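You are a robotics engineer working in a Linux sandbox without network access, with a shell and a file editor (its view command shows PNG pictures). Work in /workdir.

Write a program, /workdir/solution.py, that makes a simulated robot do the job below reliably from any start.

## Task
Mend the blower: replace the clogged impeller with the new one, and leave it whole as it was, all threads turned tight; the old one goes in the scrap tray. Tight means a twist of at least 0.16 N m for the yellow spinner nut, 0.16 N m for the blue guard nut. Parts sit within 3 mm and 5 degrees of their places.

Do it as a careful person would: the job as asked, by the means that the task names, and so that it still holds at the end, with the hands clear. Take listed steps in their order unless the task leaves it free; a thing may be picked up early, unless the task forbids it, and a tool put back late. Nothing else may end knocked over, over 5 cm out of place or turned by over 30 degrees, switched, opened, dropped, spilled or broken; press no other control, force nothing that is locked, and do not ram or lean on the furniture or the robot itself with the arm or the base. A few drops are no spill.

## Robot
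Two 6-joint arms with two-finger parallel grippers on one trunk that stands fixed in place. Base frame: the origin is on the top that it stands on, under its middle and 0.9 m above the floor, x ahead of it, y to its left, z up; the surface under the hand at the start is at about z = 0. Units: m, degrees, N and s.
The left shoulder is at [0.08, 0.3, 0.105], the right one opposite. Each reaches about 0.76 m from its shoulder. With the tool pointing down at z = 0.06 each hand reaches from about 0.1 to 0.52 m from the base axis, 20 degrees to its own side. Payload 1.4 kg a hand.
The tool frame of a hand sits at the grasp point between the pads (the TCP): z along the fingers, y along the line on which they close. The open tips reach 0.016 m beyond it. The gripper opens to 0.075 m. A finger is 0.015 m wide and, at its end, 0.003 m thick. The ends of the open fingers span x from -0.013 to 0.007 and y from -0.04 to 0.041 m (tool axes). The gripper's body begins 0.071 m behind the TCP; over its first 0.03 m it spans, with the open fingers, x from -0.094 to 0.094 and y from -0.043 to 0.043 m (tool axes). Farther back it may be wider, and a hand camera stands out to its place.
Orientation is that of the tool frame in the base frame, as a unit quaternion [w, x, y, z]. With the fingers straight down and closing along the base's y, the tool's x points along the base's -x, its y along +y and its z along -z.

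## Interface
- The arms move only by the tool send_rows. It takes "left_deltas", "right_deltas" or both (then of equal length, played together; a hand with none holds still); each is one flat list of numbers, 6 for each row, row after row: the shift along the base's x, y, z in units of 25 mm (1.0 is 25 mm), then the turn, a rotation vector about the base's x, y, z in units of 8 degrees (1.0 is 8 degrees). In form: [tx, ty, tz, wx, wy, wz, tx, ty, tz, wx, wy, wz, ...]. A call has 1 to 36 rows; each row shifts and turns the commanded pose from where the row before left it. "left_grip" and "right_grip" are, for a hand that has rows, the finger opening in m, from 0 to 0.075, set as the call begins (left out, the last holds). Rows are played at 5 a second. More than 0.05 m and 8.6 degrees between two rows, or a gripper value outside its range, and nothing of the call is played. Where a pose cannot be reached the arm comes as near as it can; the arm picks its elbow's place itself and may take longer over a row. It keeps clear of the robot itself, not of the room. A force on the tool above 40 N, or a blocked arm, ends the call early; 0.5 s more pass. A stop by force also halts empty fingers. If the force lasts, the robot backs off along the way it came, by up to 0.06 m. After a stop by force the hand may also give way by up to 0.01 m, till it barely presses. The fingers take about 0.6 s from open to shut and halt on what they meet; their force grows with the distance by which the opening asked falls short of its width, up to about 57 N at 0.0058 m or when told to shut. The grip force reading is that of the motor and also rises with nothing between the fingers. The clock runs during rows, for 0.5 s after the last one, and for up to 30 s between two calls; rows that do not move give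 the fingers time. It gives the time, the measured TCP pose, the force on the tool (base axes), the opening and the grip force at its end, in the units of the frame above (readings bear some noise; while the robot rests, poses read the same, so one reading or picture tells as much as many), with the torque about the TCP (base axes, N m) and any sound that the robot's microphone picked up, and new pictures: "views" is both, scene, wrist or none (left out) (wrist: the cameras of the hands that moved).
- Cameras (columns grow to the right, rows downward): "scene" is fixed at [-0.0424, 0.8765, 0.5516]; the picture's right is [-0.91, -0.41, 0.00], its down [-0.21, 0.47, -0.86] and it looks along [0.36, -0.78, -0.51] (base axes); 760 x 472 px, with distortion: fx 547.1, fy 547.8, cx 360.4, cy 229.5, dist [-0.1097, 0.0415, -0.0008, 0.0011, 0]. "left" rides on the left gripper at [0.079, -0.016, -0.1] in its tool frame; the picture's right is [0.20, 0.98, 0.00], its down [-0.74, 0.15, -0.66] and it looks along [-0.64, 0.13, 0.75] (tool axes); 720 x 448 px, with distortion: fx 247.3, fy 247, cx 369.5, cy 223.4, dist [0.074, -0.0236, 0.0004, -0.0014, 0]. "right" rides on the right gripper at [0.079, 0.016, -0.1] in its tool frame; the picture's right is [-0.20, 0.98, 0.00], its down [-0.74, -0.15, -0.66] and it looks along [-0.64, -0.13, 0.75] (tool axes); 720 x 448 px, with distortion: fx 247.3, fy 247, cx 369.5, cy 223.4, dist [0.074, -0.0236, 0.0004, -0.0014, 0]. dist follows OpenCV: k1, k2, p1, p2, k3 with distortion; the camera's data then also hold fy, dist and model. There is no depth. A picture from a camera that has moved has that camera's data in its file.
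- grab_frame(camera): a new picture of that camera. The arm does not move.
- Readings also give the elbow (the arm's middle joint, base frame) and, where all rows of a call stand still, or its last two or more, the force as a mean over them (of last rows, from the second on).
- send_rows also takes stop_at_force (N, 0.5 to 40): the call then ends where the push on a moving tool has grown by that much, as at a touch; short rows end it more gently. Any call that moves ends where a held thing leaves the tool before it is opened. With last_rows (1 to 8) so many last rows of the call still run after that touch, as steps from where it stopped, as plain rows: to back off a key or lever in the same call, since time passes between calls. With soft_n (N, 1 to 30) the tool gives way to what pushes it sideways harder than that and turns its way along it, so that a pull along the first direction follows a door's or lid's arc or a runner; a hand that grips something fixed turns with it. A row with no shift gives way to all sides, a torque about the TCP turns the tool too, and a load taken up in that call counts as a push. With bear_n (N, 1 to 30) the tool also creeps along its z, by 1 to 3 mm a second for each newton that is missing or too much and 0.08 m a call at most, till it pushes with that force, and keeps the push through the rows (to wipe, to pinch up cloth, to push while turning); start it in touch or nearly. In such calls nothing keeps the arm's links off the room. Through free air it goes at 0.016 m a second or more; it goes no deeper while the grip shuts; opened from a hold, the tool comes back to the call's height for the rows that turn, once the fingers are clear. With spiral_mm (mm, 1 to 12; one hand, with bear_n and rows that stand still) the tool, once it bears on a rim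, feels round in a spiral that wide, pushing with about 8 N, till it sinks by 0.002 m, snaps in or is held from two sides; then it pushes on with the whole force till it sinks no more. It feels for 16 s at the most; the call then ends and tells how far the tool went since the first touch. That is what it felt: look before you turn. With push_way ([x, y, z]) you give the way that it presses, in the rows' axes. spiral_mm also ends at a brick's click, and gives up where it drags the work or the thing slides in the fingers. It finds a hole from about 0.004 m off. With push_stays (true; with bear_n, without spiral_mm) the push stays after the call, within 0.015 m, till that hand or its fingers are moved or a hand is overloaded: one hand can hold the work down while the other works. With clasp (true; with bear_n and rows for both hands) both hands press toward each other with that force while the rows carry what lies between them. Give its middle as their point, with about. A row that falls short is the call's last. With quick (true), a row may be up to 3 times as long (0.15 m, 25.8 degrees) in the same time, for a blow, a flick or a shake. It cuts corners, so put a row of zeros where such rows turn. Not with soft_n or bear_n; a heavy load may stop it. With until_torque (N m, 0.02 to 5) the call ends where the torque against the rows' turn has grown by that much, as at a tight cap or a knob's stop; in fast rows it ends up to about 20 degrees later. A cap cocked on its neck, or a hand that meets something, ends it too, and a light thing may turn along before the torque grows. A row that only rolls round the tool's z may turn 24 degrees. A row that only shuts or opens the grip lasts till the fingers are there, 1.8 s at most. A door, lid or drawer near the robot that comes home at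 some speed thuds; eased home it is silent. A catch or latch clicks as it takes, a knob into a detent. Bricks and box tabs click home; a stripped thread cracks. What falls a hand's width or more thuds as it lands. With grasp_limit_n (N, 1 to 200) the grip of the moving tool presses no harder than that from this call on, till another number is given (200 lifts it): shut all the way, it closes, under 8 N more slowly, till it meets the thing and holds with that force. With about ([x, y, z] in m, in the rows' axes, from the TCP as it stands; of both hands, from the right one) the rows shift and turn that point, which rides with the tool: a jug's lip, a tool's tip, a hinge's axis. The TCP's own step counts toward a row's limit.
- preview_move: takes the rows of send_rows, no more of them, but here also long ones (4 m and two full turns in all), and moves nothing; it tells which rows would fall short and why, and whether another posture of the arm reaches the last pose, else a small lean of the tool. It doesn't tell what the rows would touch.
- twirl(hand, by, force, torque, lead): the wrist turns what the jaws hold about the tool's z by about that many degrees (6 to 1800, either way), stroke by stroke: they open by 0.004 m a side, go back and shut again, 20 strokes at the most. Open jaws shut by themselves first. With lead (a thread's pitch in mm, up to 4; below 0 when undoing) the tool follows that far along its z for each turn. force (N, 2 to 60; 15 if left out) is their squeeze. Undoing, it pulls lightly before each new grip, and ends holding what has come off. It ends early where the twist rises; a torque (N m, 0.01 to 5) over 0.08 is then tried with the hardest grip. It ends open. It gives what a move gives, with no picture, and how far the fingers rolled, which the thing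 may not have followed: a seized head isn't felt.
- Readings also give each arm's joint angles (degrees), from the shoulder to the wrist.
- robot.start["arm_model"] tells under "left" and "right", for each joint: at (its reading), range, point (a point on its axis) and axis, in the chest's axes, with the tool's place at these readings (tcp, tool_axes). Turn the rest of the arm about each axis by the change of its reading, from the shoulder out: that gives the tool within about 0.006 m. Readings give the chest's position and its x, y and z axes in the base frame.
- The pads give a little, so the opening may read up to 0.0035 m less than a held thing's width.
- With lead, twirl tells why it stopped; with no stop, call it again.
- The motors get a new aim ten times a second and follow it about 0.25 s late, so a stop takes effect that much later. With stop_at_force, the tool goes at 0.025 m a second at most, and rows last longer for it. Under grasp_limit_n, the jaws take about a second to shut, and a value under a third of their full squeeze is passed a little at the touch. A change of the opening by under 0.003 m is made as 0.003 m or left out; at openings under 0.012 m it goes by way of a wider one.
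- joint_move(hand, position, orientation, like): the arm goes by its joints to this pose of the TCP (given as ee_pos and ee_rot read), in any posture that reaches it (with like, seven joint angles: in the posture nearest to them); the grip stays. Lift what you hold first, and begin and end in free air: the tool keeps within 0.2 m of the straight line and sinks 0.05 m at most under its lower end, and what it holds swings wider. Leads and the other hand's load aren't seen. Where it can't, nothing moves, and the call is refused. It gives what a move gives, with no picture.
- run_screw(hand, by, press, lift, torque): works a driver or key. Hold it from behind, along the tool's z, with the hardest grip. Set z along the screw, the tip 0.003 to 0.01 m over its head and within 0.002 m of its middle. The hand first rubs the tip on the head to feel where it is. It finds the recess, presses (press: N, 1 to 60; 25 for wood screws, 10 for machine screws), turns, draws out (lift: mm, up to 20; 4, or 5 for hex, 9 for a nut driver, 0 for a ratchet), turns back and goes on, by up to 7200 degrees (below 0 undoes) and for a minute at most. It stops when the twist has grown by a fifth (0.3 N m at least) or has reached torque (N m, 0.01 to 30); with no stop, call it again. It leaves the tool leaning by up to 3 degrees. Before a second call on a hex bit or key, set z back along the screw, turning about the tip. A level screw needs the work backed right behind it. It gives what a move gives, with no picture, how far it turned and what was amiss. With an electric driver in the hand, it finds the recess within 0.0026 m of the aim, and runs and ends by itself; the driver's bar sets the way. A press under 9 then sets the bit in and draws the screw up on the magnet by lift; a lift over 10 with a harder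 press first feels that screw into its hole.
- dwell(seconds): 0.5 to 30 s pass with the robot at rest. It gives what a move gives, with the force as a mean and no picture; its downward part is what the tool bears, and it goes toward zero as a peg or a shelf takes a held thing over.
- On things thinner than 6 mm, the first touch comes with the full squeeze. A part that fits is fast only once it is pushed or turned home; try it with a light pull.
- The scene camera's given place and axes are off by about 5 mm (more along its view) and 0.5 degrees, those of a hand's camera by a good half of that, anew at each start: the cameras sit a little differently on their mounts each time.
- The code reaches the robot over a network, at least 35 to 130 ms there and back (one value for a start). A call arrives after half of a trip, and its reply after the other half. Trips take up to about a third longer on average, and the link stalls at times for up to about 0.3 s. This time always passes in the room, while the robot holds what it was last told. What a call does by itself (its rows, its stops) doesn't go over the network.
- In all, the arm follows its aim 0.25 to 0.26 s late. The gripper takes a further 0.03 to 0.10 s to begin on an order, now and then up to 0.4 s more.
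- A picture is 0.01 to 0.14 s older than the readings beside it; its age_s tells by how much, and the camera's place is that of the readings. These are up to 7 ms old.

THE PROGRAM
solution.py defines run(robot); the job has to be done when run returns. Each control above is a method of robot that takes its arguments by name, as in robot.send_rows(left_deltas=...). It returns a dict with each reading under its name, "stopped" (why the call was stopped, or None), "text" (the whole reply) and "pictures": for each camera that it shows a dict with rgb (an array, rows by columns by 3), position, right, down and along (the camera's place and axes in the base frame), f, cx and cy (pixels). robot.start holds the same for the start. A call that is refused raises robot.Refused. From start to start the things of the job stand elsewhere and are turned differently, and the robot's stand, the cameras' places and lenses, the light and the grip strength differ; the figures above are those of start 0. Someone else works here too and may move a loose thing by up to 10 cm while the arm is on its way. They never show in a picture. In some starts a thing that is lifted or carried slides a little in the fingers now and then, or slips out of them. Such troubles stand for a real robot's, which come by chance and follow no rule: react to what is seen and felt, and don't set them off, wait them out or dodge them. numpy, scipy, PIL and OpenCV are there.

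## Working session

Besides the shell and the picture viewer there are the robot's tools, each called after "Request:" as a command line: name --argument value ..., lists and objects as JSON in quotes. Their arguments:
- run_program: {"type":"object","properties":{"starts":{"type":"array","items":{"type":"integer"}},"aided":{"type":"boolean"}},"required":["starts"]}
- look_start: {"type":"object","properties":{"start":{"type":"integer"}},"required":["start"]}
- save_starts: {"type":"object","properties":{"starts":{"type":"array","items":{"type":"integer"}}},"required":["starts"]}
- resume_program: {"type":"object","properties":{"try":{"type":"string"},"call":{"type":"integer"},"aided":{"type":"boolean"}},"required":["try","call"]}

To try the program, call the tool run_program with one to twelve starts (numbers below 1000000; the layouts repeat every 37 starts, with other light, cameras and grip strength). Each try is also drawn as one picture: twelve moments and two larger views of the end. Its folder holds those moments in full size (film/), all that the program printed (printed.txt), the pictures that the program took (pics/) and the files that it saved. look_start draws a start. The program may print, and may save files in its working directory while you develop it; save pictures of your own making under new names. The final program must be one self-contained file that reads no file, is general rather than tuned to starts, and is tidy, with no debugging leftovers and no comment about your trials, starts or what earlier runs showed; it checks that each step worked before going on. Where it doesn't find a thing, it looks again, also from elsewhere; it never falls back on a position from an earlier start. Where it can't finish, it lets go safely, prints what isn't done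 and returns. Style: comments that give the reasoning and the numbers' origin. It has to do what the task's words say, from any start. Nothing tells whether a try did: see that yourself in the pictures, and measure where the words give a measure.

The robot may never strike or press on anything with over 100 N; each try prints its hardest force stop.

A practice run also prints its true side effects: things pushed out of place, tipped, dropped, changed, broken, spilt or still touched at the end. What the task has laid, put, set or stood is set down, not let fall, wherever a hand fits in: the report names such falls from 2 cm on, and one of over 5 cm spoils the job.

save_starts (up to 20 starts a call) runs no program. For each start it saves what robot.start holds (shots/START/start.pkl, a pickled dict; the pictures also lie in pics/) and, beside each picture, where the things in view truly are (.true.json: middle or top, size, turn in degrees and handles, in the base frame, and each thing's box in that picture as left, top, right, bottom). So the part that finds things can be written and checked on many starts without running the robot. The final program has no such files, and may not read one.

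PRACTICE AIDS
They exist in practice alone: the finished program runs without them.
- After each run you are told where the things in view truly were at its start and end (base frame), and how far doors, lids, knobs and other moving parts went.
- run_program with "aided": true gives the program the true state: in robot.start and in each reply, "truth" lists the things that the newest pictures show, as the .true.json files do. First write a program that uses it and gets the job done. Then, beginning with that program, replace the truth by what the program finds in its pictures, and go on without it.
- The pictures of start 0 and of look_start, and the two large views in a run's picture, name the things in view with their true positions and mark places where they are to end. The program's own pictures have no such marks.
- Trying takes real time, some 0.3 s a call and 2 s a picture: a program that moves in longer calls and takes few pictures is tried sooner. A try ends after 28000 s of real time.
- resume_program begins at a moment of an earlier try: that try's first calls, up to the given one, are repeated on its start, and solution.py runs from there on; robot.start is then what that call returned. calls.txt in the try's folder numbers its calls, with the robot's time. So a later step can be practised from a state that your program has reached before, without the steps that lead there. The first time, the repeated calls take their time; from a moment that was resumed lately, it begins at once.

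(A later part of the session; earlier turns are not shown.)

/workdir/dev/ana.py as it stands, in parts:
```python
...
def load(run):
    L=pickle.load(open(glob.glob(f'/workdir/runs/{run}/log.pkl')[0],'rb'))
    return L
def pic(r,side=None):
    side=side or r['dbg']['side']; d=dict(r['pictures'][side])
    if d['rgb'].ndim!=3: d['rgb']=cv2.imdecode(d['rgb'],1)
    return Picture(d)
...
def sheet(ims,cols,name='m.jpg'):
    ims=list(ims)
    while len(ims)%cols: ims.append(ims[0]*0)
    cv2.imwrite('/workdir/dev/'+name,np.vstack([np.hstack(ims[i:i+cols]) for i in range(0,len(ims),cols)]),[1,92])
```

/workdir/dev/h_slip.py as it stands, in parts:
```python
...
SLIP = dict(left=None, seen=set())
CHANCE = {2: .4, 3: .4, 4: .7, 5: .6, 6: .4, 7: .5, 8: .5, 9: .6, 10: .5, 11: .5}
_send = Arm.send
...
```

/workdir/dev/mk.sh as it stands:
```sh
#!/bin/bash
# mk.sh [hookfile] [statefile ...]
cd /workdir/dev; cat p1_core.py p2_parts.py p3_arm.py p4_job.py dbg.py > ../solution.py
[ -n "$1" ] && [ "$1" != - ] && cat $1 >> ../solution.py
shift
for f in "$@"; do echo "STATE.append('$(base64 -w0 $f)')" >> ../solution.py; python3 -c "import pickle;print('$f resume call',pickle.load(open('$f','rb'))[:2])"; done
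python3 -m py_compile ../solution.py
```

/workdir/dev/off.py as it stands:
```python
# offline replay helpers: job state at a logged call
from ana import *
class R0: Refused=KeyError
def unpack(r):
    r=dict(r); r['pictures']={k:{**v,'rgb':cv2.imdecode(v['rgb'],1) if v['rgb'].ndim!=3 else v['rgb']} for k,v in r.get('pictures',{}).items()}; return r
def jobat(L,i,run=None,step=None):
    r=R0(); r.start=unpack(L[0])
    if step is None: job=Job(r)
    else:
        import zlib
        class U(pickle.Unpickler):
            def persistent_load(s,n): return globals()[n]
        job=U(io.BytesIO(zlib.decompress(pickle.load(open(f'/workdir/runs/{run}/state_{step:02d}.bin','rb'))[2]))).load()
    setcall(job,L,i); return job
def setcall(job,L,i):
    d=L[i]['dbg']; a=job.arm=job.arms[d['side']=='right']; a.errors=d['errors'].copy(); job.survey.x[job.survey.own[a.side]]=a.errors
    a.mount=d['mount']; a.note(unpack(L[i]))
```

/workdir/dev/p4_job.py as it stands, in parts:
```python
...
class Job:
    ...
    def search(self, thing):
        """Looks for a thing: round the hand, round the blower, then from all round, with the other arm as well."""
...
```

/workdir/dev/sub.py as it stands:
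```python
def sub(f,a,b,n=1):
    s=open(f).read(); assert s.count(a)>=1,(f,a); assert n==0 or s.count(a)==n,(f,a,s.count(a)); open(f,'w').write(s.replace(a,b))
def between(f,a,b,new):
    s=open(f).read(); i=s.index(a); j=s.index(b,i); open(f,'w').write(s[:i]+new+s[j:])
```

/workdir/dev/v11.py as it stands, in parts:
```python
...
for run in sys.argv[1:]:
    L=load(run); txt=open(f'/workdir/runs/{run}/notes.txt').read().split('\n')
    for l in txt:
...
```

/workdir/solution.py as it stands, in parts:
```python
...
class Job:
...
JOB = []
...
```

Request:
run_program --starts '[26,28,29,30,33,36,38,40]'

```text
start 26: the program ran to its end; ended at 1004 s after 525 calls; force stops 0; side effects: none; picture: runs/030_start26/film.png
truly, at the start (base frame, m): spare hood blower middle [0.321, -0.074, 0.064], turned -73.0 degrees; new impeller middle [0.158, 0.161, 0.026], turned 103.0 degrees; grey inlet guard middle [0.311, -0.077, 0.128], turned -73.0 degrees; yellow spinner nut middle [0.311, -0.077, 0.093], turned -73.0 degrees; blue guard nut middle [0.283, 0.017, 0.129], turned -73.0 degrees; blue guard nut middle [0.34, -0.171, 0.129], turned -73.0 degrees; clogged impeller middle [0.311, -0.077, 0.075], turned -73.0 degrees; scrap tray top [0.379, 0.194, 0.004], turned -94.0 degrees; scrap tray middle [0.379, 0.194, 0.015], turned -94.0 degrees; measuring jug middle [0.6, 0.31, 0.073], turned 110.0 degrees; washing-up liquid middle [0.63, -0.39, 0.113], turned -80.0 degrees; dial middle [0.65, -0.3, 0.048], turned to 0.0 degrees (shut 0.0, open 355.0); kitchen timer middle [0.65, -0.3, 0.017], turned -90.0 degrees; new grease filter middle [0.34, -0.543, 0.004], its own corners [[0.162, -0.283, 0.005], [0.162, -0.805, 0.005], [0.519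, -0.805, 0.005], [0.519, -0.282, 0.005]], 100% lying open; saucepan middle [0.585, 0.03, 0.067], turned -90.0 degrees; new carbon filter middle [0.328, -0.555, 0.002], its own corners [[0.149, -0.295, 0.002], [0.15, -0.817, 0.002], [0.507, -0.817, 0.002], [0.508, -0.294, 0.002]], 100% lying open
truly, at the end (base frame, m): spare hood blower middle [0.322, -0.073, 0.064], turned -73.0 degrees; new impeller middle [0.313, -0.076, 0.075], turned 66.0 degrees; grey inlet guard middle [0.313, -0.076, 0.128], turned -73.0 degrees; yellow spinner nut middle [0.312, -0.076, 0.093], turned 3.0 degrees; blue guard nut middle [0.284, 0.018, 0.129], turned -120.0 degrees; blue guard nut middle [0.34, -0.17, 0.129], turned 101.0 degrees; clogged impeller middle [0.384, 0.191, 0.03], turned -46.0 degrees; scrap tray top [0.379, 0.194, 0.004], turned -94.0 degrees; new carbon filter middle [0.328, -0.555, 0.002], its own corners [[0.149, -0.295, 0.002], [0.15, -0.817, 0.002], [0.507, -0.817, 0.002], [0.508, -0.294, 0.002]], 100% lying open; new grease filter middle [0.34, -0.543, 0.004], its own corners [[0.162, -0.283, 0.005], [0.162, -0.805, 0.005], [0.519, -0.805, 0.005], [0.519, -0.282, 0.005]], 100% lying open
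truly, parts that move: dial turns from 0 (shut) to 355 (open) degrees: 0 at the start, 0 to 0 on the way, 0 at the end
ended at step 12 1003.7

start 28: the program ran to its end; ended at 932 s after 482 calls; force stops 0; side effects: none; picture: runs/030_start28/film.png
truly, at the start (base frame, m): spare hood blower middle [0.301, -0.119, 0.064], turned -48.0 degrees; new impeller middle [0.18, 0.17, 0.026], turned 132.0 degrees; grey inlet guard middle [0.293, -0.126, 0.128], turned -48.0 degrees; yellow spinner nut middle [0.293, -0.126, 0.093], turned -48.0 degrees; blue guard nut middle [0.227, -0.053, 0.129], turned -48.0 degrees; blue guard nut middle [0.359, -0.198, 0.129], turned -48.0 degrees; clogged impeller middle [0.293, -0.126, 0.075], turned -48.0 degrees; scrap tray top [0.381, 0.154, 0.004], turned -64.0 degrees; scrap tray middle [0.381, 0.154, 0.015], turned -64.0 degrees; measuring jug middle [0.65, 0.31, 0.073], turned 110.0 degrees; new grease filter middle [0.39, -0.543, 0.004], its own corners [[0.212, -0.283, 0.005], [0.212, -0.805, 0.005], [0.569, -0.805, 0.005], [0.569, -0.282, 0.005]], 100% lying open; new carbon filter middle [0.378, -0.555, 0.002], its own corners [[0.199, -0.295, 0.002], [0.2, -0.817, 0.002], [0.557, -0.817, 0.002], [0.558, -0.294, 0.002]], 100% lying open; washing-up liquid middle [0.68, -0.39, 0.113], turned -80.0 degrees; dial middle [0.7, -0.3, 0.048], turned to 0.0 degrees (shut 0.0, open 355.0); kitchen timer middle [0.7, -0.3, 0.017], turned -90.0 degrees; saucepan middle [0.635, 0.03, 0.067], turned -90.0 degrees
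truly, at the end (base frame, m): spare hood blower middle [0.303, -0.118, 0.064], turned -49.0 degrees; new impeller middle [0.295, -0.125, 0.075], turned 92.0 degrees; grey inlet guard middle [0.295, -0.125, 0.128], turned -48.0 degrees; yellow spinner nut middle [0.295, -0.125, 0.093], turned -84.0 degrees; blue guard nut middle [0.23, -0.051, 0.129], turned -6.0 degrees; blue guard nut middle [0.36, -0.198, 0.129], turned -2.0 degrees; clogged impeller middle [0.38, 0.157, 0.03], turned -27.0 degrees; scrap tray top [0.381, 0.154, 0.004], turned -64.0 degrees; new carbon filter middle [0.378, -0.555, 0.002], its own corners [[0.199, -0.295, 0.002], [0.2, -0.817, 0.002], [0.557, -0.817, 0.002], [0.558, -0.294, 0.002]], 100% lying open; new grease filter middle [0.39, -0.543, 0.004], its own corners [[0.212, -0.283, 0.005], [0.212, -0.805, 0.005], [0.569, -0.805, 0.005], [0.569, -0.282, 0.005]], 100% lying open; teaspoon middle [0.05, -0.13, 0.007], turned -86.0 degrees
truly, parts that move: dial turns from 0 (shut) to 355 (open) degrees: 0 at the start, 0 to 0 on the way, 0 at the end
ended at step 12 931.5

start 29: the program ran to its end; ended at 1092 s after 542 calls; force stops 0; side effects: none; picture: runs/030_start29/film.png
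truly, at the start (base frame, m): spare hood blower middle [0.266, -0.103, 0.064], turned -100.0 degrees; new impeller middle [0.177, 0.179, 0.026], turned -80.0 degrees; grey inlet guard middle [0.256, -0.101, 0.128], turned -100.0 degrees; yellow spinner nut middle [0.256, -0.101, 0.093], turned -100.0 degrees; blue guard nut middle [0.273, -0.004, 0.129], turned -100.0 degrees; blue guard nut middle [0.239, -0.197, 0.129], turned -100.0 degrees; clogged impeller middle [0.256, -0.101, 0.075], turned -100.0 degrees; scrap tray top [0.368, 0.162, 0.004], turned -68.0 degrees; scrap tray middle [0.368, 0.162, 0.015], turned -68.0 degrees; measuring jug middle [0.6, 0.31, 0.073], turned 110.0 degrees; washing-up liquid middle [0.63, -0.39, 0.113], turned -80.0 degrees; dial middle [0.65, -0.3, 0.048], turned to 0.0 degrees (shut 0.0, open 355.0); kitchen timer middle [0.65, -0.3, 0.017], turned -90.0 degrees; new grease filter middle [0.34, -0.543, 0.004], its own corners [[0.162, -0.283, 0.005], [0.162, -0.805, 0.005], [0.519, -0.805, 0.005], [0.519, -0.282, 0.005]], 100% lying open; saucepan middle [0.585, 0.03, 0.067], turned -90.0 degrees; new carbon filter middle [0.328, -0.555, 0.002], its own corners [[0.149, -0.295, 0.002], [0.15, -0.817, 0.002], [0.507, -0.817, 0.002], [0.508, -0.294, 0.002]], 100% lying open
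truly, at the end (base frame, m): spare hood blower middle [0.268, -0.102, 0.064], turned -100.0 degrees; new impeller middle [0.258, -0.101, 0.075], turned -131.0 degrees; grey inlet guard middle [0.258, -0.101, 0.128], turned -100.0 degrees; yellow spinner nut middle [0.258, -0.101, 0.093], turned -136.0 degrees; blue guard nut middle [0.275, -0.004, 0.129], turned -155.0 degrees; blue guard nut middle [0.24, -0.197, 0.129], turned -52.0 degrees; clogged impeller middle [0.377, 0.165, 0.03], turned -30.0 degrees; scrap tray top [0.368, 0.162, 0.004], turned -68.0 degrees; new carbon filter middle [0.328, -0.555, 0.002], its own corners [[0.149, -0.295, 0.002], [0.15, -0.817, 0.002], [0.507, -0.817, 0.002], [0.508, -0.294, 0.002]], 100% lying open; new grease filter middle [0.34, -0.543, 0.004], its own corners [[0.162, -0.283, 0.005], [0.162, -0.805, 0.005], [0.519, -0.805, 0.005], [0.519, -0.282, 0.005]], 100% lying open
truly, parts that move: dial turns from 0 (shut) to 355 (open) degrees: 0 at the start, 0 to 0 on the way, 0 at the end
ended at step 12 1091.6

start 30: the program ran to its end; ended at 998 s after 506 calls; force stops 0; side effects: none; picture: runs/030_start30/film.png
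truly, at the start (base frame, m): spare hood blower middle [0.272, -0.089, 0.064], turned -86.0 degrees; new impeller middle [0.212, 0.128, 0.026], turned -51.0 degrees; grey inlet guard middle [0.262, -0.09, 0.128], turned -86.0 degrees; yellow spinner nut middle [0.262, -0.09, 0.093], turned -86.0 degrees; blue guard nut middle [0.255, 0.008, 0.129], turned -86.0 degrees; blue guard nut middle [0.269, -0.187, 0.129], turned -86.0 degrees; clogged impeller middle [0.262, -0.09, 0.075], turned -86.0 degrees; scrap tray top [0.41, 0.133, 0.004], turned -85.0 degrees; scrap tray middle [0.41, 0.133, 0.015], turned -85.0 degrees; measuring jug middle [0.65, 0.31, 0.073], turned 110.0 degrees; new grease filter middle [0.39, -0.543, 0.004], its own corners [[0.212, -0.283, 0.005], [0.212, -0.805, 0.005], [0.569, -0.805, 0.005], [0.569, -0.282, 0.005]], 100% lying open; new carbon filter middle [0.378, -0.555, 0.002], its own corners [[0.199, -0.295, 0.002], [0.2, -0.817, 0.002], [0.557, -0.817, 0.002], [0.558, -0.294, 0.002]], 100% lying open; washing-up liquid middle [0.68, -0.39, 0.113], turned -80.0 degrees; dial middle [0.7, -0.3, 0.048], turned to 0.0 degrees (shut 0.0, open 355.0); kitchen timer middle [0.7, -0.3, 0.017], turned -90.0 degrees; saucepan middle [0.635, 0.03, 0.067], turned -90.0 degrees
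truly, at the end (base frame, m): spare hood blower middle [0.271, -0.091, 0.064], turned -86.0 degrees; new impeller middle [0.261, -0.092, 0.075], turned -75.0 degrees; grey inlet guard middle [0.261, -0.092, 0.128], turned -86.0 degrees; yellow spinner nut middle [0.261, -0.092, 0.093], turned -32.0 degrees; blue guard nut middle [0.254, 0.006, 0.129], turned 161.0 degrees; blue guard nut middle [0.268, -0.189, 0.129], turned -117.0 degrees; clogged impeller middle [0.414, 0.135, 0.03], turned -41.0 degrees; scrap tray top [0.41, 0.133, 0.004], turned -85.0 degrees; new carbon filter middle [0.378, -0.555, 0.002], its own corners [[0.199, -0.295, 0.002], [0.2, -0.817, 0.002], [0.557, -0.817, 0.002], [0.558, -0.294, 0.002]], 100% lying open; new grease filter middle [0.39, -0.543, 0.004], its own corners [[0.212, -0.283, 0.005], [0.212, -0.805, 0.005], [0.569, -0.805, 0.005], [0.569, -0.282, 0.005]], 100% lying open; teaspoon middle [0.05, -0.13, 0.007], turned -86.0 degrees
truly, parts that move: dial turns from 0 (shut) to 355 (open) degrees: 0 at the start, 0 to 0 on the way, 0 at the end
ended at step 12 998.5

start 33: the program ran to its end; ended at 986 s after 492 calls; force stops 0; side effects: none; picture: runs/030_start33/film.png
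truly, at the start (base frame, m): spare hood blower middle [0.254, -0.129, 0.064], turned -78.0 degrees; new impeller middle [0.134, 0.138, 0.026], turned -35.0 degrees; grey inlet guard middle [0.244, -0.131, 0.128], turned -78.0 degrees; yellow spinner nut middle [0.244, -0.131, 0.093], turned -78.0 degrees; blue guard nut middle [0.223, -0.036, 0.129], turned -78.0 degrees; blue guard nut middle [0.265, -0.227, 0.129], turned -76.0 degrees; clogged impeller middle [0.244, -0.131, 0.075], turned -78.0 degrees; scrap tray top [0.344, 0.158, 0.004], turned -62.0 degrees; scrap tray middle [0.344, 0.158, 0.015], turned -62.0 degrees; measuring jug middle [0.6, 0.31, 0.073], turned 110.0 degrees; washing-up liquid middle [0.63, -0.39, 0.113], turned -80.0 degrees; dial middle [0.65, -0.3, 0.048], turned to 0.0 degrees (shut 0.0, open 355.0); kitchen timer middle [0.65, -0.3, 0.017], turned -90.0 degrees; new grease filter middle [0.34, -0.543, 0.004], its own corners [[0.162, -0.283, 0.005], [0.162, -0.805, 0.005], [0.519, -0.805, 0.005], [0.519, -0.282, 0.005]], 100% lying open; saucepan middle [0.585, 0.03, 0.067], turned -90.0 degrees; new carbon filter middle [0.328, -0.555, 0.002], its own corners [[0.149, -0.295, 0.002], [0.15, -0.817, 0.002], [0.507, -0.817, 0.002], [0.508, -0.294, 0.002]], 100% lying open
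truly, at the end (base frame, m): spare hood blower middle [0.252, -0.131, 0.064], turned -78.0 degrees; new impeller middle [0.242, -0.133, 0.075], turned -73.0 degrees; grey inlet guard middle [0.241, -0.134, 0.128], turned -78.0 degrees; yellow spinner nut middle [0.242, -0.133, 0.093], turned 124.0 degrees; blue guard nut middle [0.221, -0.038, 0.129], turned 79.0 degrees; blue guard nut middle [0.263, -0.229, 0.129], turned 37.0 degrees; clogged impeller middle [0.339, 0.155, 0.03], turned -62.0 degrees; scrap tray top [0.344, 0.158, 0.004], turned -62.0 degrees; new carbon filter middle [0.328, -0.555, 0.002], its own corners [[0.149, -0.295, 0.002], [0.15, -0.817, 0.002], [0.507, -0.817, 0.002], [0.508, -0.294, 0.002]], 100% lying open; new grease filter middle [0.34, -0.543, 0.004], its own corners [[0.162, -0.283, 0.005], [0.162, -0.805, 0.005], [0.519, -0.805, 0.005], [0.519, -0.282, 0.005]], 100% lying open
truly, parts that move: dial turns from 0 (shut) to 355 (open) degrees: 0 at the start, 0 to 0 on the way, 0 at the end
ended at step 12 986.4

start 36: the program ran to its end; ended at 1059 s after 515 calls; force stops 0; side effects: none; picture: runs/030_start36/film.png
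truly, at the start (base frame, m): spare hood blower middle [0.288, -0.121, 0.064], turned -144.0 degrees; new impeller middle [0.177, 0.164, 0.026], turned 78.0 degrees; grey inlet guard middle [0.282, -0.112, 0.128], turned -144.0 degrees; yellow spinner nut middle [0.282, -0.112, 0.093], turned -144.0 degrees; blue guard nut middle [0.362, -0.055, 0.129], turned -144.0 degrees; blue guard nut middle [0.202, -0.169, 0.129], turned -144.0 degrees; clogged impeller middle [0.282, -0.112, 0.075], turned -144.0 degrees; scrap tray top [0.379, 0.152, 0.004], turned -106.0 degrees; scrap tray middle [0.379, 0.152, 0.015], turned -106.0 degrees; measuring jug middle [0.6, 0.26, 0.073], turned 110.0 degrees; dial middle [0.65, -0.35, 0.048], turned to 0.0 degrees (shut 0.0, open 355.0); washing-up liquid middle [0.63, -0.44, 0.113], turned -80.0 degrees; kitchen timer middle [0.65, -0.35, 0.017], turned -90.0 degrees; new grease filter middle [0.34, -0.593, 0.004], its own corners [[0.162, -0.333, 0.005], [0.162, -0.855, 0.005], [0.519, -0.855, 0.005], [0.519, -0.332, 0.005]], 100% lying open; saucepan middle [0.585, -0.02, 0.067], turned -90.0 degrees; new carbon filter middle [0.328, -0.605, 0.002], its own corners [[0.149, -0.345, 0.002], [0.15, -0.867, 0.002], [0.507, -0.867, 0.002], [0.508, -0.344, 0.002]], 100% lying open
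truly, at the end (base frame, m): spare hood blower middle [0.286, -0.119, 0.064], turned -145.0 degrees; new impeller middle [0.28, -0.11, 0.075], turned -17.0 degrees; grey inlet guard middle [0.28, -0.11, 0.128], turned -145.0 degrees; yellow spinner nut middle [0.28, -0.111, 0.093], turned 51.0 degrees; blue guard nut middle [0.36, -0.055, 0.129], turned 173.0 degrees; blue guard nut middle [0.199, -0.166, 0.129], turned -65.0 degrees; clogged impeller middle [0.379, 0.147, 0.03], turned -69.0 degrees; scrap tray top [0.379, 0.152, 0.004], turned -106.0 degrees; new carbon filter middle [0.328, -0.605, 0.002], its own corners [[0.149, -0.345, 0.002], [0.15, -0.867, 0.002], [0.507, -0.867, 0.002], [0.508, -0.344, 0.002]], 100% lying open; new grease filter middle [0.34, -0.593, 0.004], its own corners [[0.162, -0.333, 0.005], [0.162, -0.855, 0.005], [0.519, -0.855, 0.005], [0.519, -0.332, 0.005]], 100% lying open; teaspoon middle [0.0, -0.18, 0.007], turned -86.0 degrees
truly, parts that move: dial turns from 0 (shut) to 355 (open) degrees: 0 at the start, 0 to 0 on the way, 0 at the end
ended at step 12 1059.2

start 38: the program ran to its end; ended at 1006 s after 509 calls; force stops 0; side effects: none; picture: runs/030_start38/film.png
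truly, at the start (base frame, m): spare hood blower middle [0.253, 0.128, 0.064], turned -64.0 degrees; new impeller middle [0.215, 0.409, 0.026], turned -31.0 degrees; grey inlet guard middle [0.243, 0.124, 0.128], turned -64.0 degrees; yellow spinner nut middle [0.243, 0.124, 0.093], turned -64.0 degrees; blue guard nut middle [0.2, 0.212, 0.129], turned -64.0 degrees; blue guard nut middle [0.287, 0.036, 0.129], turned -64.0 degrees; clogged impeller middle [0.243, 0.124, 0.075], turned -64.0 degrees; scrap tray top [0.447, 0.447, 0.004], turned -88.0 degrees; new grease filter middle [0.39, -0.293, 0.004], its own corners [[0.212, -0.033, 0.005], [0.212, -0.555, 0.005], [0.569, -0.555, 0.005], [0.569, -0.032, 0.005]], 100% lying open; new carbon filter middle [0.378, -0.305, 0.002], its own corners [[0.199, -0.045, 0.002], [0.2, -0.567, 0.002], [0.557, -0.567, 0.002], [0.558, -0.044, 0.002]], 100% lying open; scrap tray middle [0.447, 0.447, 0.015], turned -88.0 degrees; saucepan middle [0.635, 0.28, 0.067], turned -90.0 degrees; scrubbing brush middle [0.665, -0.26, 0.042], turned -95.0 degrees; sponge middle [0.655, -0.393, 0.016]; washing-up liquid middle [0.68, -0.14, 0.113], turned -80.0 degrees; measuring jug middle [0.65, 0.56, 0.073], turned 110.0 degrees
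truly, at the end (base frame, m): spare hood blower middle [0.252, 0.13, 0.064], turned -64.0 degrees; new impeller middle [0.243, 0.125, 0.075], turned -134.0 degrees; grey inlet guard middle [0.243, 0.125, 0.128], turned -64.0 degrees; yellow spinner nut middle [0.243, 0.125, 0.093], turned 125.0 degrees; blue guard nut middle [0.2, 0.214, 0.129], turned -102.0 degrees; blue guard nut middle [0.285, 0.037, 0.129], turned -94.0 degrees; clogged impeller middle [0.444, 0.448, 0.03], turned -19.0 degrees; top drawer unit drawer middle [0.157, -0.477, -0.122], slid to 0.0 (shut 0.0, open 0.475); scrap tray middle [0.448, 0.447, 0.015], turned -88.0 degrees; new carbon filter middle [0.378, -0.305, 0.002], its own corners [[0.199, -0.045, 0.002], [0.2, -0.567, 0.002], [0.557, -0.567, 0.002], [0.558, -0.044, 0.002]], 100% lying open; new grease filter middle [0.39, -0.293, 0.004], its own corners [[0.212, -0.033, 0.005], [0.212, -0.555, 0.005], [0.569, -0.555, 0.005], [0.569, -0.032, 0.005]], 100% lying open
truly, parts that move: top drawer unit drawer slides from 0 (shut) to 475 (open) mm: 0 at the start, 0 to 0 on the way, 0 at the end; dial turns from 0 (shut) to 355 (open) degrees: 0 at the start, 0 to 0 on the way, 0 at the end
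ended at step 12 1006.2

start 40: the program ran to its end; ended at 1018 s after 536 calls; force stops 0; side effects: none; picture: runs/030_start40/film.png
truly, at the start (base frame, m): spare hood blower middle [0.343, 0.134, 0.064], turned -125.0 degrees; new impeller middle [0.231, 0.398, 0.026], turned 117.0 degrees; grey inlet guard middle [0.334, 0.14, 0.128], turned -125.0 degrees; yellow spinner nut middle [0.334, 0.14, 0.093], turned -125.0 degrees; blue guard nut middle [0.391, 0.22, 0.129], turned -125.0 degrees; blue guard nut middle [0.278, 0.06, 0.129], turned -125.0 degrees; clogged impeller middle [0.334, 0.14, 0.075], turned -125.0 degrees; scrap tray top [0.43, 0.445, 0.004], turned -87.0 degrees; new grease filter middle [0.39, -0.293, 0.004], its own corners [[0.212, -0.033, 0.005], [0.212, -0.555, 0.005], [0.569, -0.555, 0.005], [0.569, -0.032, 0.005]], 100% lying open; new carbon filter middle [0.378, -0.305, 0.002], its own corners [[0.199, -0.045, 0.002], [0.2, -0.567, 0.002], [0.557, -0.567, 0.002], [0.558, -0.044, 0.002]], 100% lying open; scrap tray middle [0.43, 0.445, 0.015], turned -87.0 degrees; saucepan middle [0.635, 0.28, 0.067], turned -90.0 degrees; scrubbing brush middle [0.665, -0.26, 0.042], turned -95.0 degrees; sponge middle [0.655, -0.393, 0.016]; washing-up liquid middle [0.68, -0.14, 0.113], turned -80.0 degrees; measuring jug middle [0.65, 0.56, 0.073], turned 110.0 degrees
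truly, at the end (base frame, m): spare hood blower middle [0.34, 0.136, 0.064], turned -126.0 degrees; new impeller middle [0.332, 0.142, 0.075], turned 16.0 degrees; grey inlet guard middle [0.332, 0.142, 0.128], turned -126.0 degrees; blue guard nut middle [0.39, 0.221, 0.129], turned -13.0 degrees; blue guard nut middle [0.274, 0.063, 0.129], turned -100.0 degrees; clogged impeller middle [0.425, 0.446, 0.03], turned -74.0 degrees; scrap tray middle [0.43, 0.445, 0.015], turned -87.0 degrees; new carbon filter middle [0.378, -0.305, 0.002], its own corners [[0.199, -0.045, 0.002], [0.2, -0.567, 0.002], [0.557, -0.567, 0.002], [0.558, -0.044, 0.002]], 100% lying open; new grease filter middle [0.39, -0.293, 0.004], its own corners [[0.212, -0.033, 0.005], [0.212, -0.555, 0.005], [0.569, -0.555, 0.005], [0.569, -0.032, 0.005]], 100% lying open
truly, parts that move: dial turns from 0 (shut) to 355 (open) degrees: 0 at the start, 0 to 0 on the way, 0 at the end
ended at step 12 1017.8
```

```bash
cd /workdir/dev; cat rep.py | head -30; python3 rep.py 030 | cut -c1-220
```

```text
import sys,re,glob,numpy as np
for d in sorted(sum((glob.glob('/workdir/runs/'+a+'*') for a in sys.argv[1:]),[])):
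    L=open(d+'/notes.txt').read().split('\n'); step=-1; S={}
    for l in L:
        m=re.search(r'===== (\d+)',l)
        if m: step=int(m[1])
        S.setdefault(step,[]).append(l)
    out=[]
    for s in (2,3,5):
        fr=[re.search(r'is_free (\w+) rise ([\d.]+) \[(\S+) (\S+)\]',l) for l in S.get(s,[])]; fr=[m for m in fr if m]
        out.append('off%d '%s+','.join('%s%s/%s'%(m[1][0],m[2][:3],m[3]) for m in fr))
    for s in (7,9): out.append('on%d x%d'%(s,sum('line_up<slide_on' in l for l in S.get(s,[]))))
    for s in (8,10,11):
        mz=[float(re.search(r'Mz (\S+)',l)[1]) for l in S.get(s,[]) if 'stroke<tighten' in l]
        fr=[re.search(r'is_free (\w+) rise ([\d.]+) \[(\S+) (\S+)\]',l) for l in S.get(s,[])]; fr=[m for m in fr if m]
        out.append('nut%d %s n%d %s'%(s,','.join(m[1][0]+m[3] for m in fr),len(mz),mz[-2:]))
    F=[(np.linalg.norm([float(x) for x in m[1].split()]),l.split()[0]) for l in L for m in [re.search(r' F \[([^\]]+)\]',l)] if m]
    print(d.split('/')[-1],'|',' | '.join(out[:3])); print('    ',' | '.join(out[3:]))
    sh=[float(m[1]) for l in L for m in [re.search(r'held share (\S+)',l)] if m]; ob=[float(m[1]) for l in L for m in [re.search(r'obs ok share (\S+)',l)] if m]
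    print('     Fmax %.0f %s'%max(F),'obsFAIL',[l.split()[0] for l in L if 'obs FAIL' in l][:12],'held<.6: %d/%d'%(sum(s<.6 for s in sh),len(sh)),'obs<.55: %d/%d'%(sum(s<.55 for s in ob),len(ob)))
    for l in L:
        if 'SETBACK' in l or 'Traceback' in l: print('     ',l[:150])
030_start26 | off2  | off3  | off5 
     on7 x1 | on9 x1 | nut8  n10 [0.4, 0.52] | nut10  n17 [0.36, 0.45] | nut11  n14 [0.43, 0.44]
     Fmax 13 #137 obsFAIL [] held<.6: 0/37 obs<.55: 0/119
030_start28 | off2  | off3  | off5 
     on7 x1 | on9 x1 | nut8  n8 [0.38, 0.48] | nut10  n11 [0.38, 0.55] | nut11  n10 [0.42, 0.46]
     Fmax 12 #120 obsFAIL [] held<.6: 0/40 obs<.55: 1/113
030_start29 | off2  | off3  | off5 
     on7 x1 | on9 x2 | nut8  n13 [0.4, 0.49] | nut10  n9 [0.36, 0.45] | nut11  n10 [0.37, 0.44]
     Fmax 13 #288 obsFAIL [] held<.6: 0/40 obs<.55: 0/124
030_start30 | off2  | off3  | off5 
     on7 x1 | on9 x1 | nut8  n9 [0.4, 0.52] | nut10  n16 [0.37, 0.51] | nut11  n10 [0.38, 0.46]
     Fmax 12 #386 obsFAIL [] held<.6: 0/35 obs<.55: 0/116
030_start33 | off2  | off3  | off5 
     on7 x1 | on9 x1 | nut8  n9 [0.37, 0.44] | nut10  n10 [0.39, 0.49] | nut11  n15 [0.4, 0.46]
     Fmax 12 #182 obsFAIL [] held<.6: 0/32 obs<.55: 0/111
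030_start36 | off2  | off3  | off5 
     on7 x1 | on9 x1 | nut8  n9 [0.35, 0.53] | nut10  n10 [0.41, 0.43] | nut11  n13 [0.37, 0.47]
     Fmax 14 #140 obsFAIL [] held<.6: 1/32 obs<.55: 0/119
030_start38 | off2  | off3  | off5 
     on7 x1 | on9 x1 | nut8  n14 [0.43, 0.5] | nut10  n10 [0.37, 0.53] | nut11  n11 [0.42, 0.44]
     Fmax 14 #390 obsFAIL [] held<.6: 0/32 obs<.55: 0/121
030_start40 | off2  | off3  | off5 
     on7 x1 | on9 x1 | nut8  n9 [0.42, 0.46] | nut10  n10 [0.35, 0.48] | nut11  n12 [0.4, 0.41]
     Fmax 12 #154 obsFAIL [] held<.6: 0/34 obs<.55: 0/125
```

View /workdir/runs/030_start40/film.png

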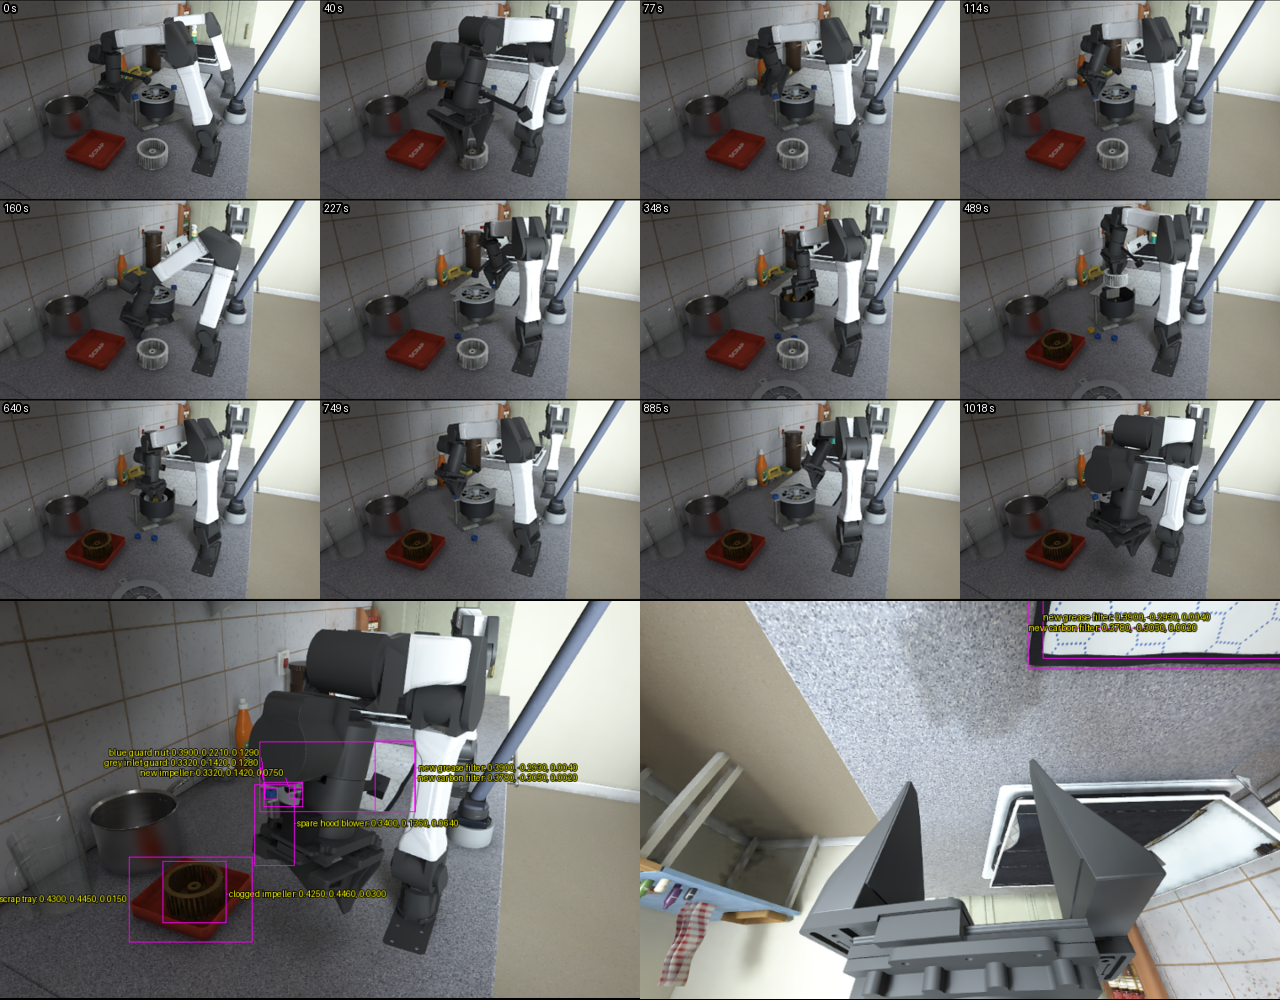

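```bash
cd /workdir/dev; python3 - <<'EOF'
from off import *
import re
ims=[]
for s in (26,28,29,30,33,36,38,40):
    run='030_start%d'%s; L=load(run); N=open(f'/workdir/runs/{run}/notes.txt').read()
    for st in (9,12):
        i=int(re.search(r'#(\d+) t=\d+ ===== %d '%st,N)[1])
        while not L[i]['pictures']: i-=1
        p=pic(L[i]); im=cv2.resize(p.rgb[0:330,110:630,::-1],None,fx=.62,fy=.62,interpolation=cv2.INTER_AREA); cv2.putText(im,f'{s}',(5,20),0,.6,(0,0,255),2); ims.append(im)
sheet(ims,4)
EOF
```

```text
(no output)
```

View /workdir/dev/m.jpg

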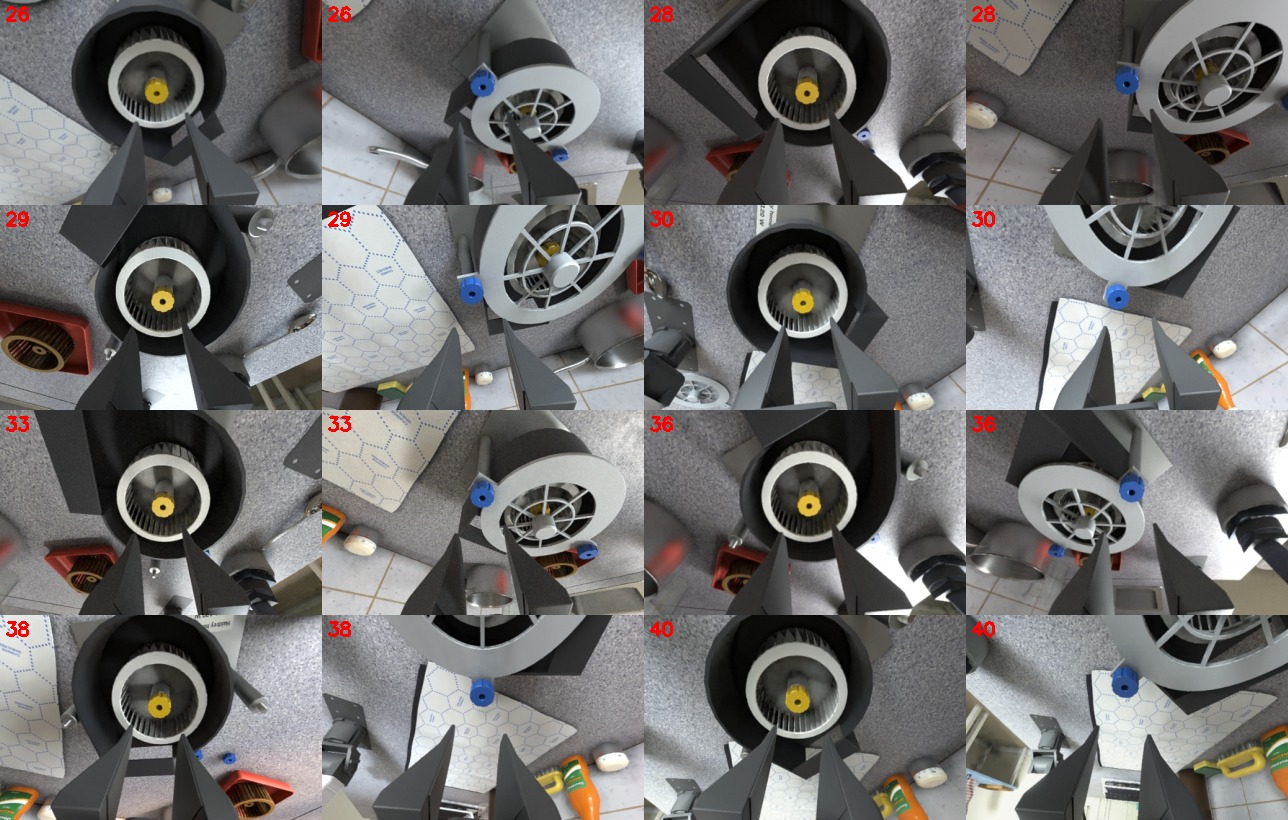

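```bash
cd /workdir/dev; cp ../solution.py good_dbg_030.py; python3 - <<'EOF'
from sub import *
sub('h_slip.py',"CHANCE = {2: .4, 3: .4, 4: .7, 5: .6, 6: .4, 7: .5, 8: .5, 9: .6, 10: .5, 11: .5}","CHANCE = {2: .1, 3: .1, 4: .35, 5: .3, 6: .25, 7: .6, 8: .5, 9: .7, 10: .5, 11: .5}")
open('h_slip.py','a').write('''
COUNT = {}
_back = Job.back_off
def back_off(j):
    COUNT[JOB[1]] = COUNT.get(JOB[1], 0) + 1
    if COUNT[JOB[1]] > 3: raise SystemError('enough')
    _back(j)
Job.back_off = back_off
''')
EOF
./mk.sh h_slip.py
```

```text
(no output)
```

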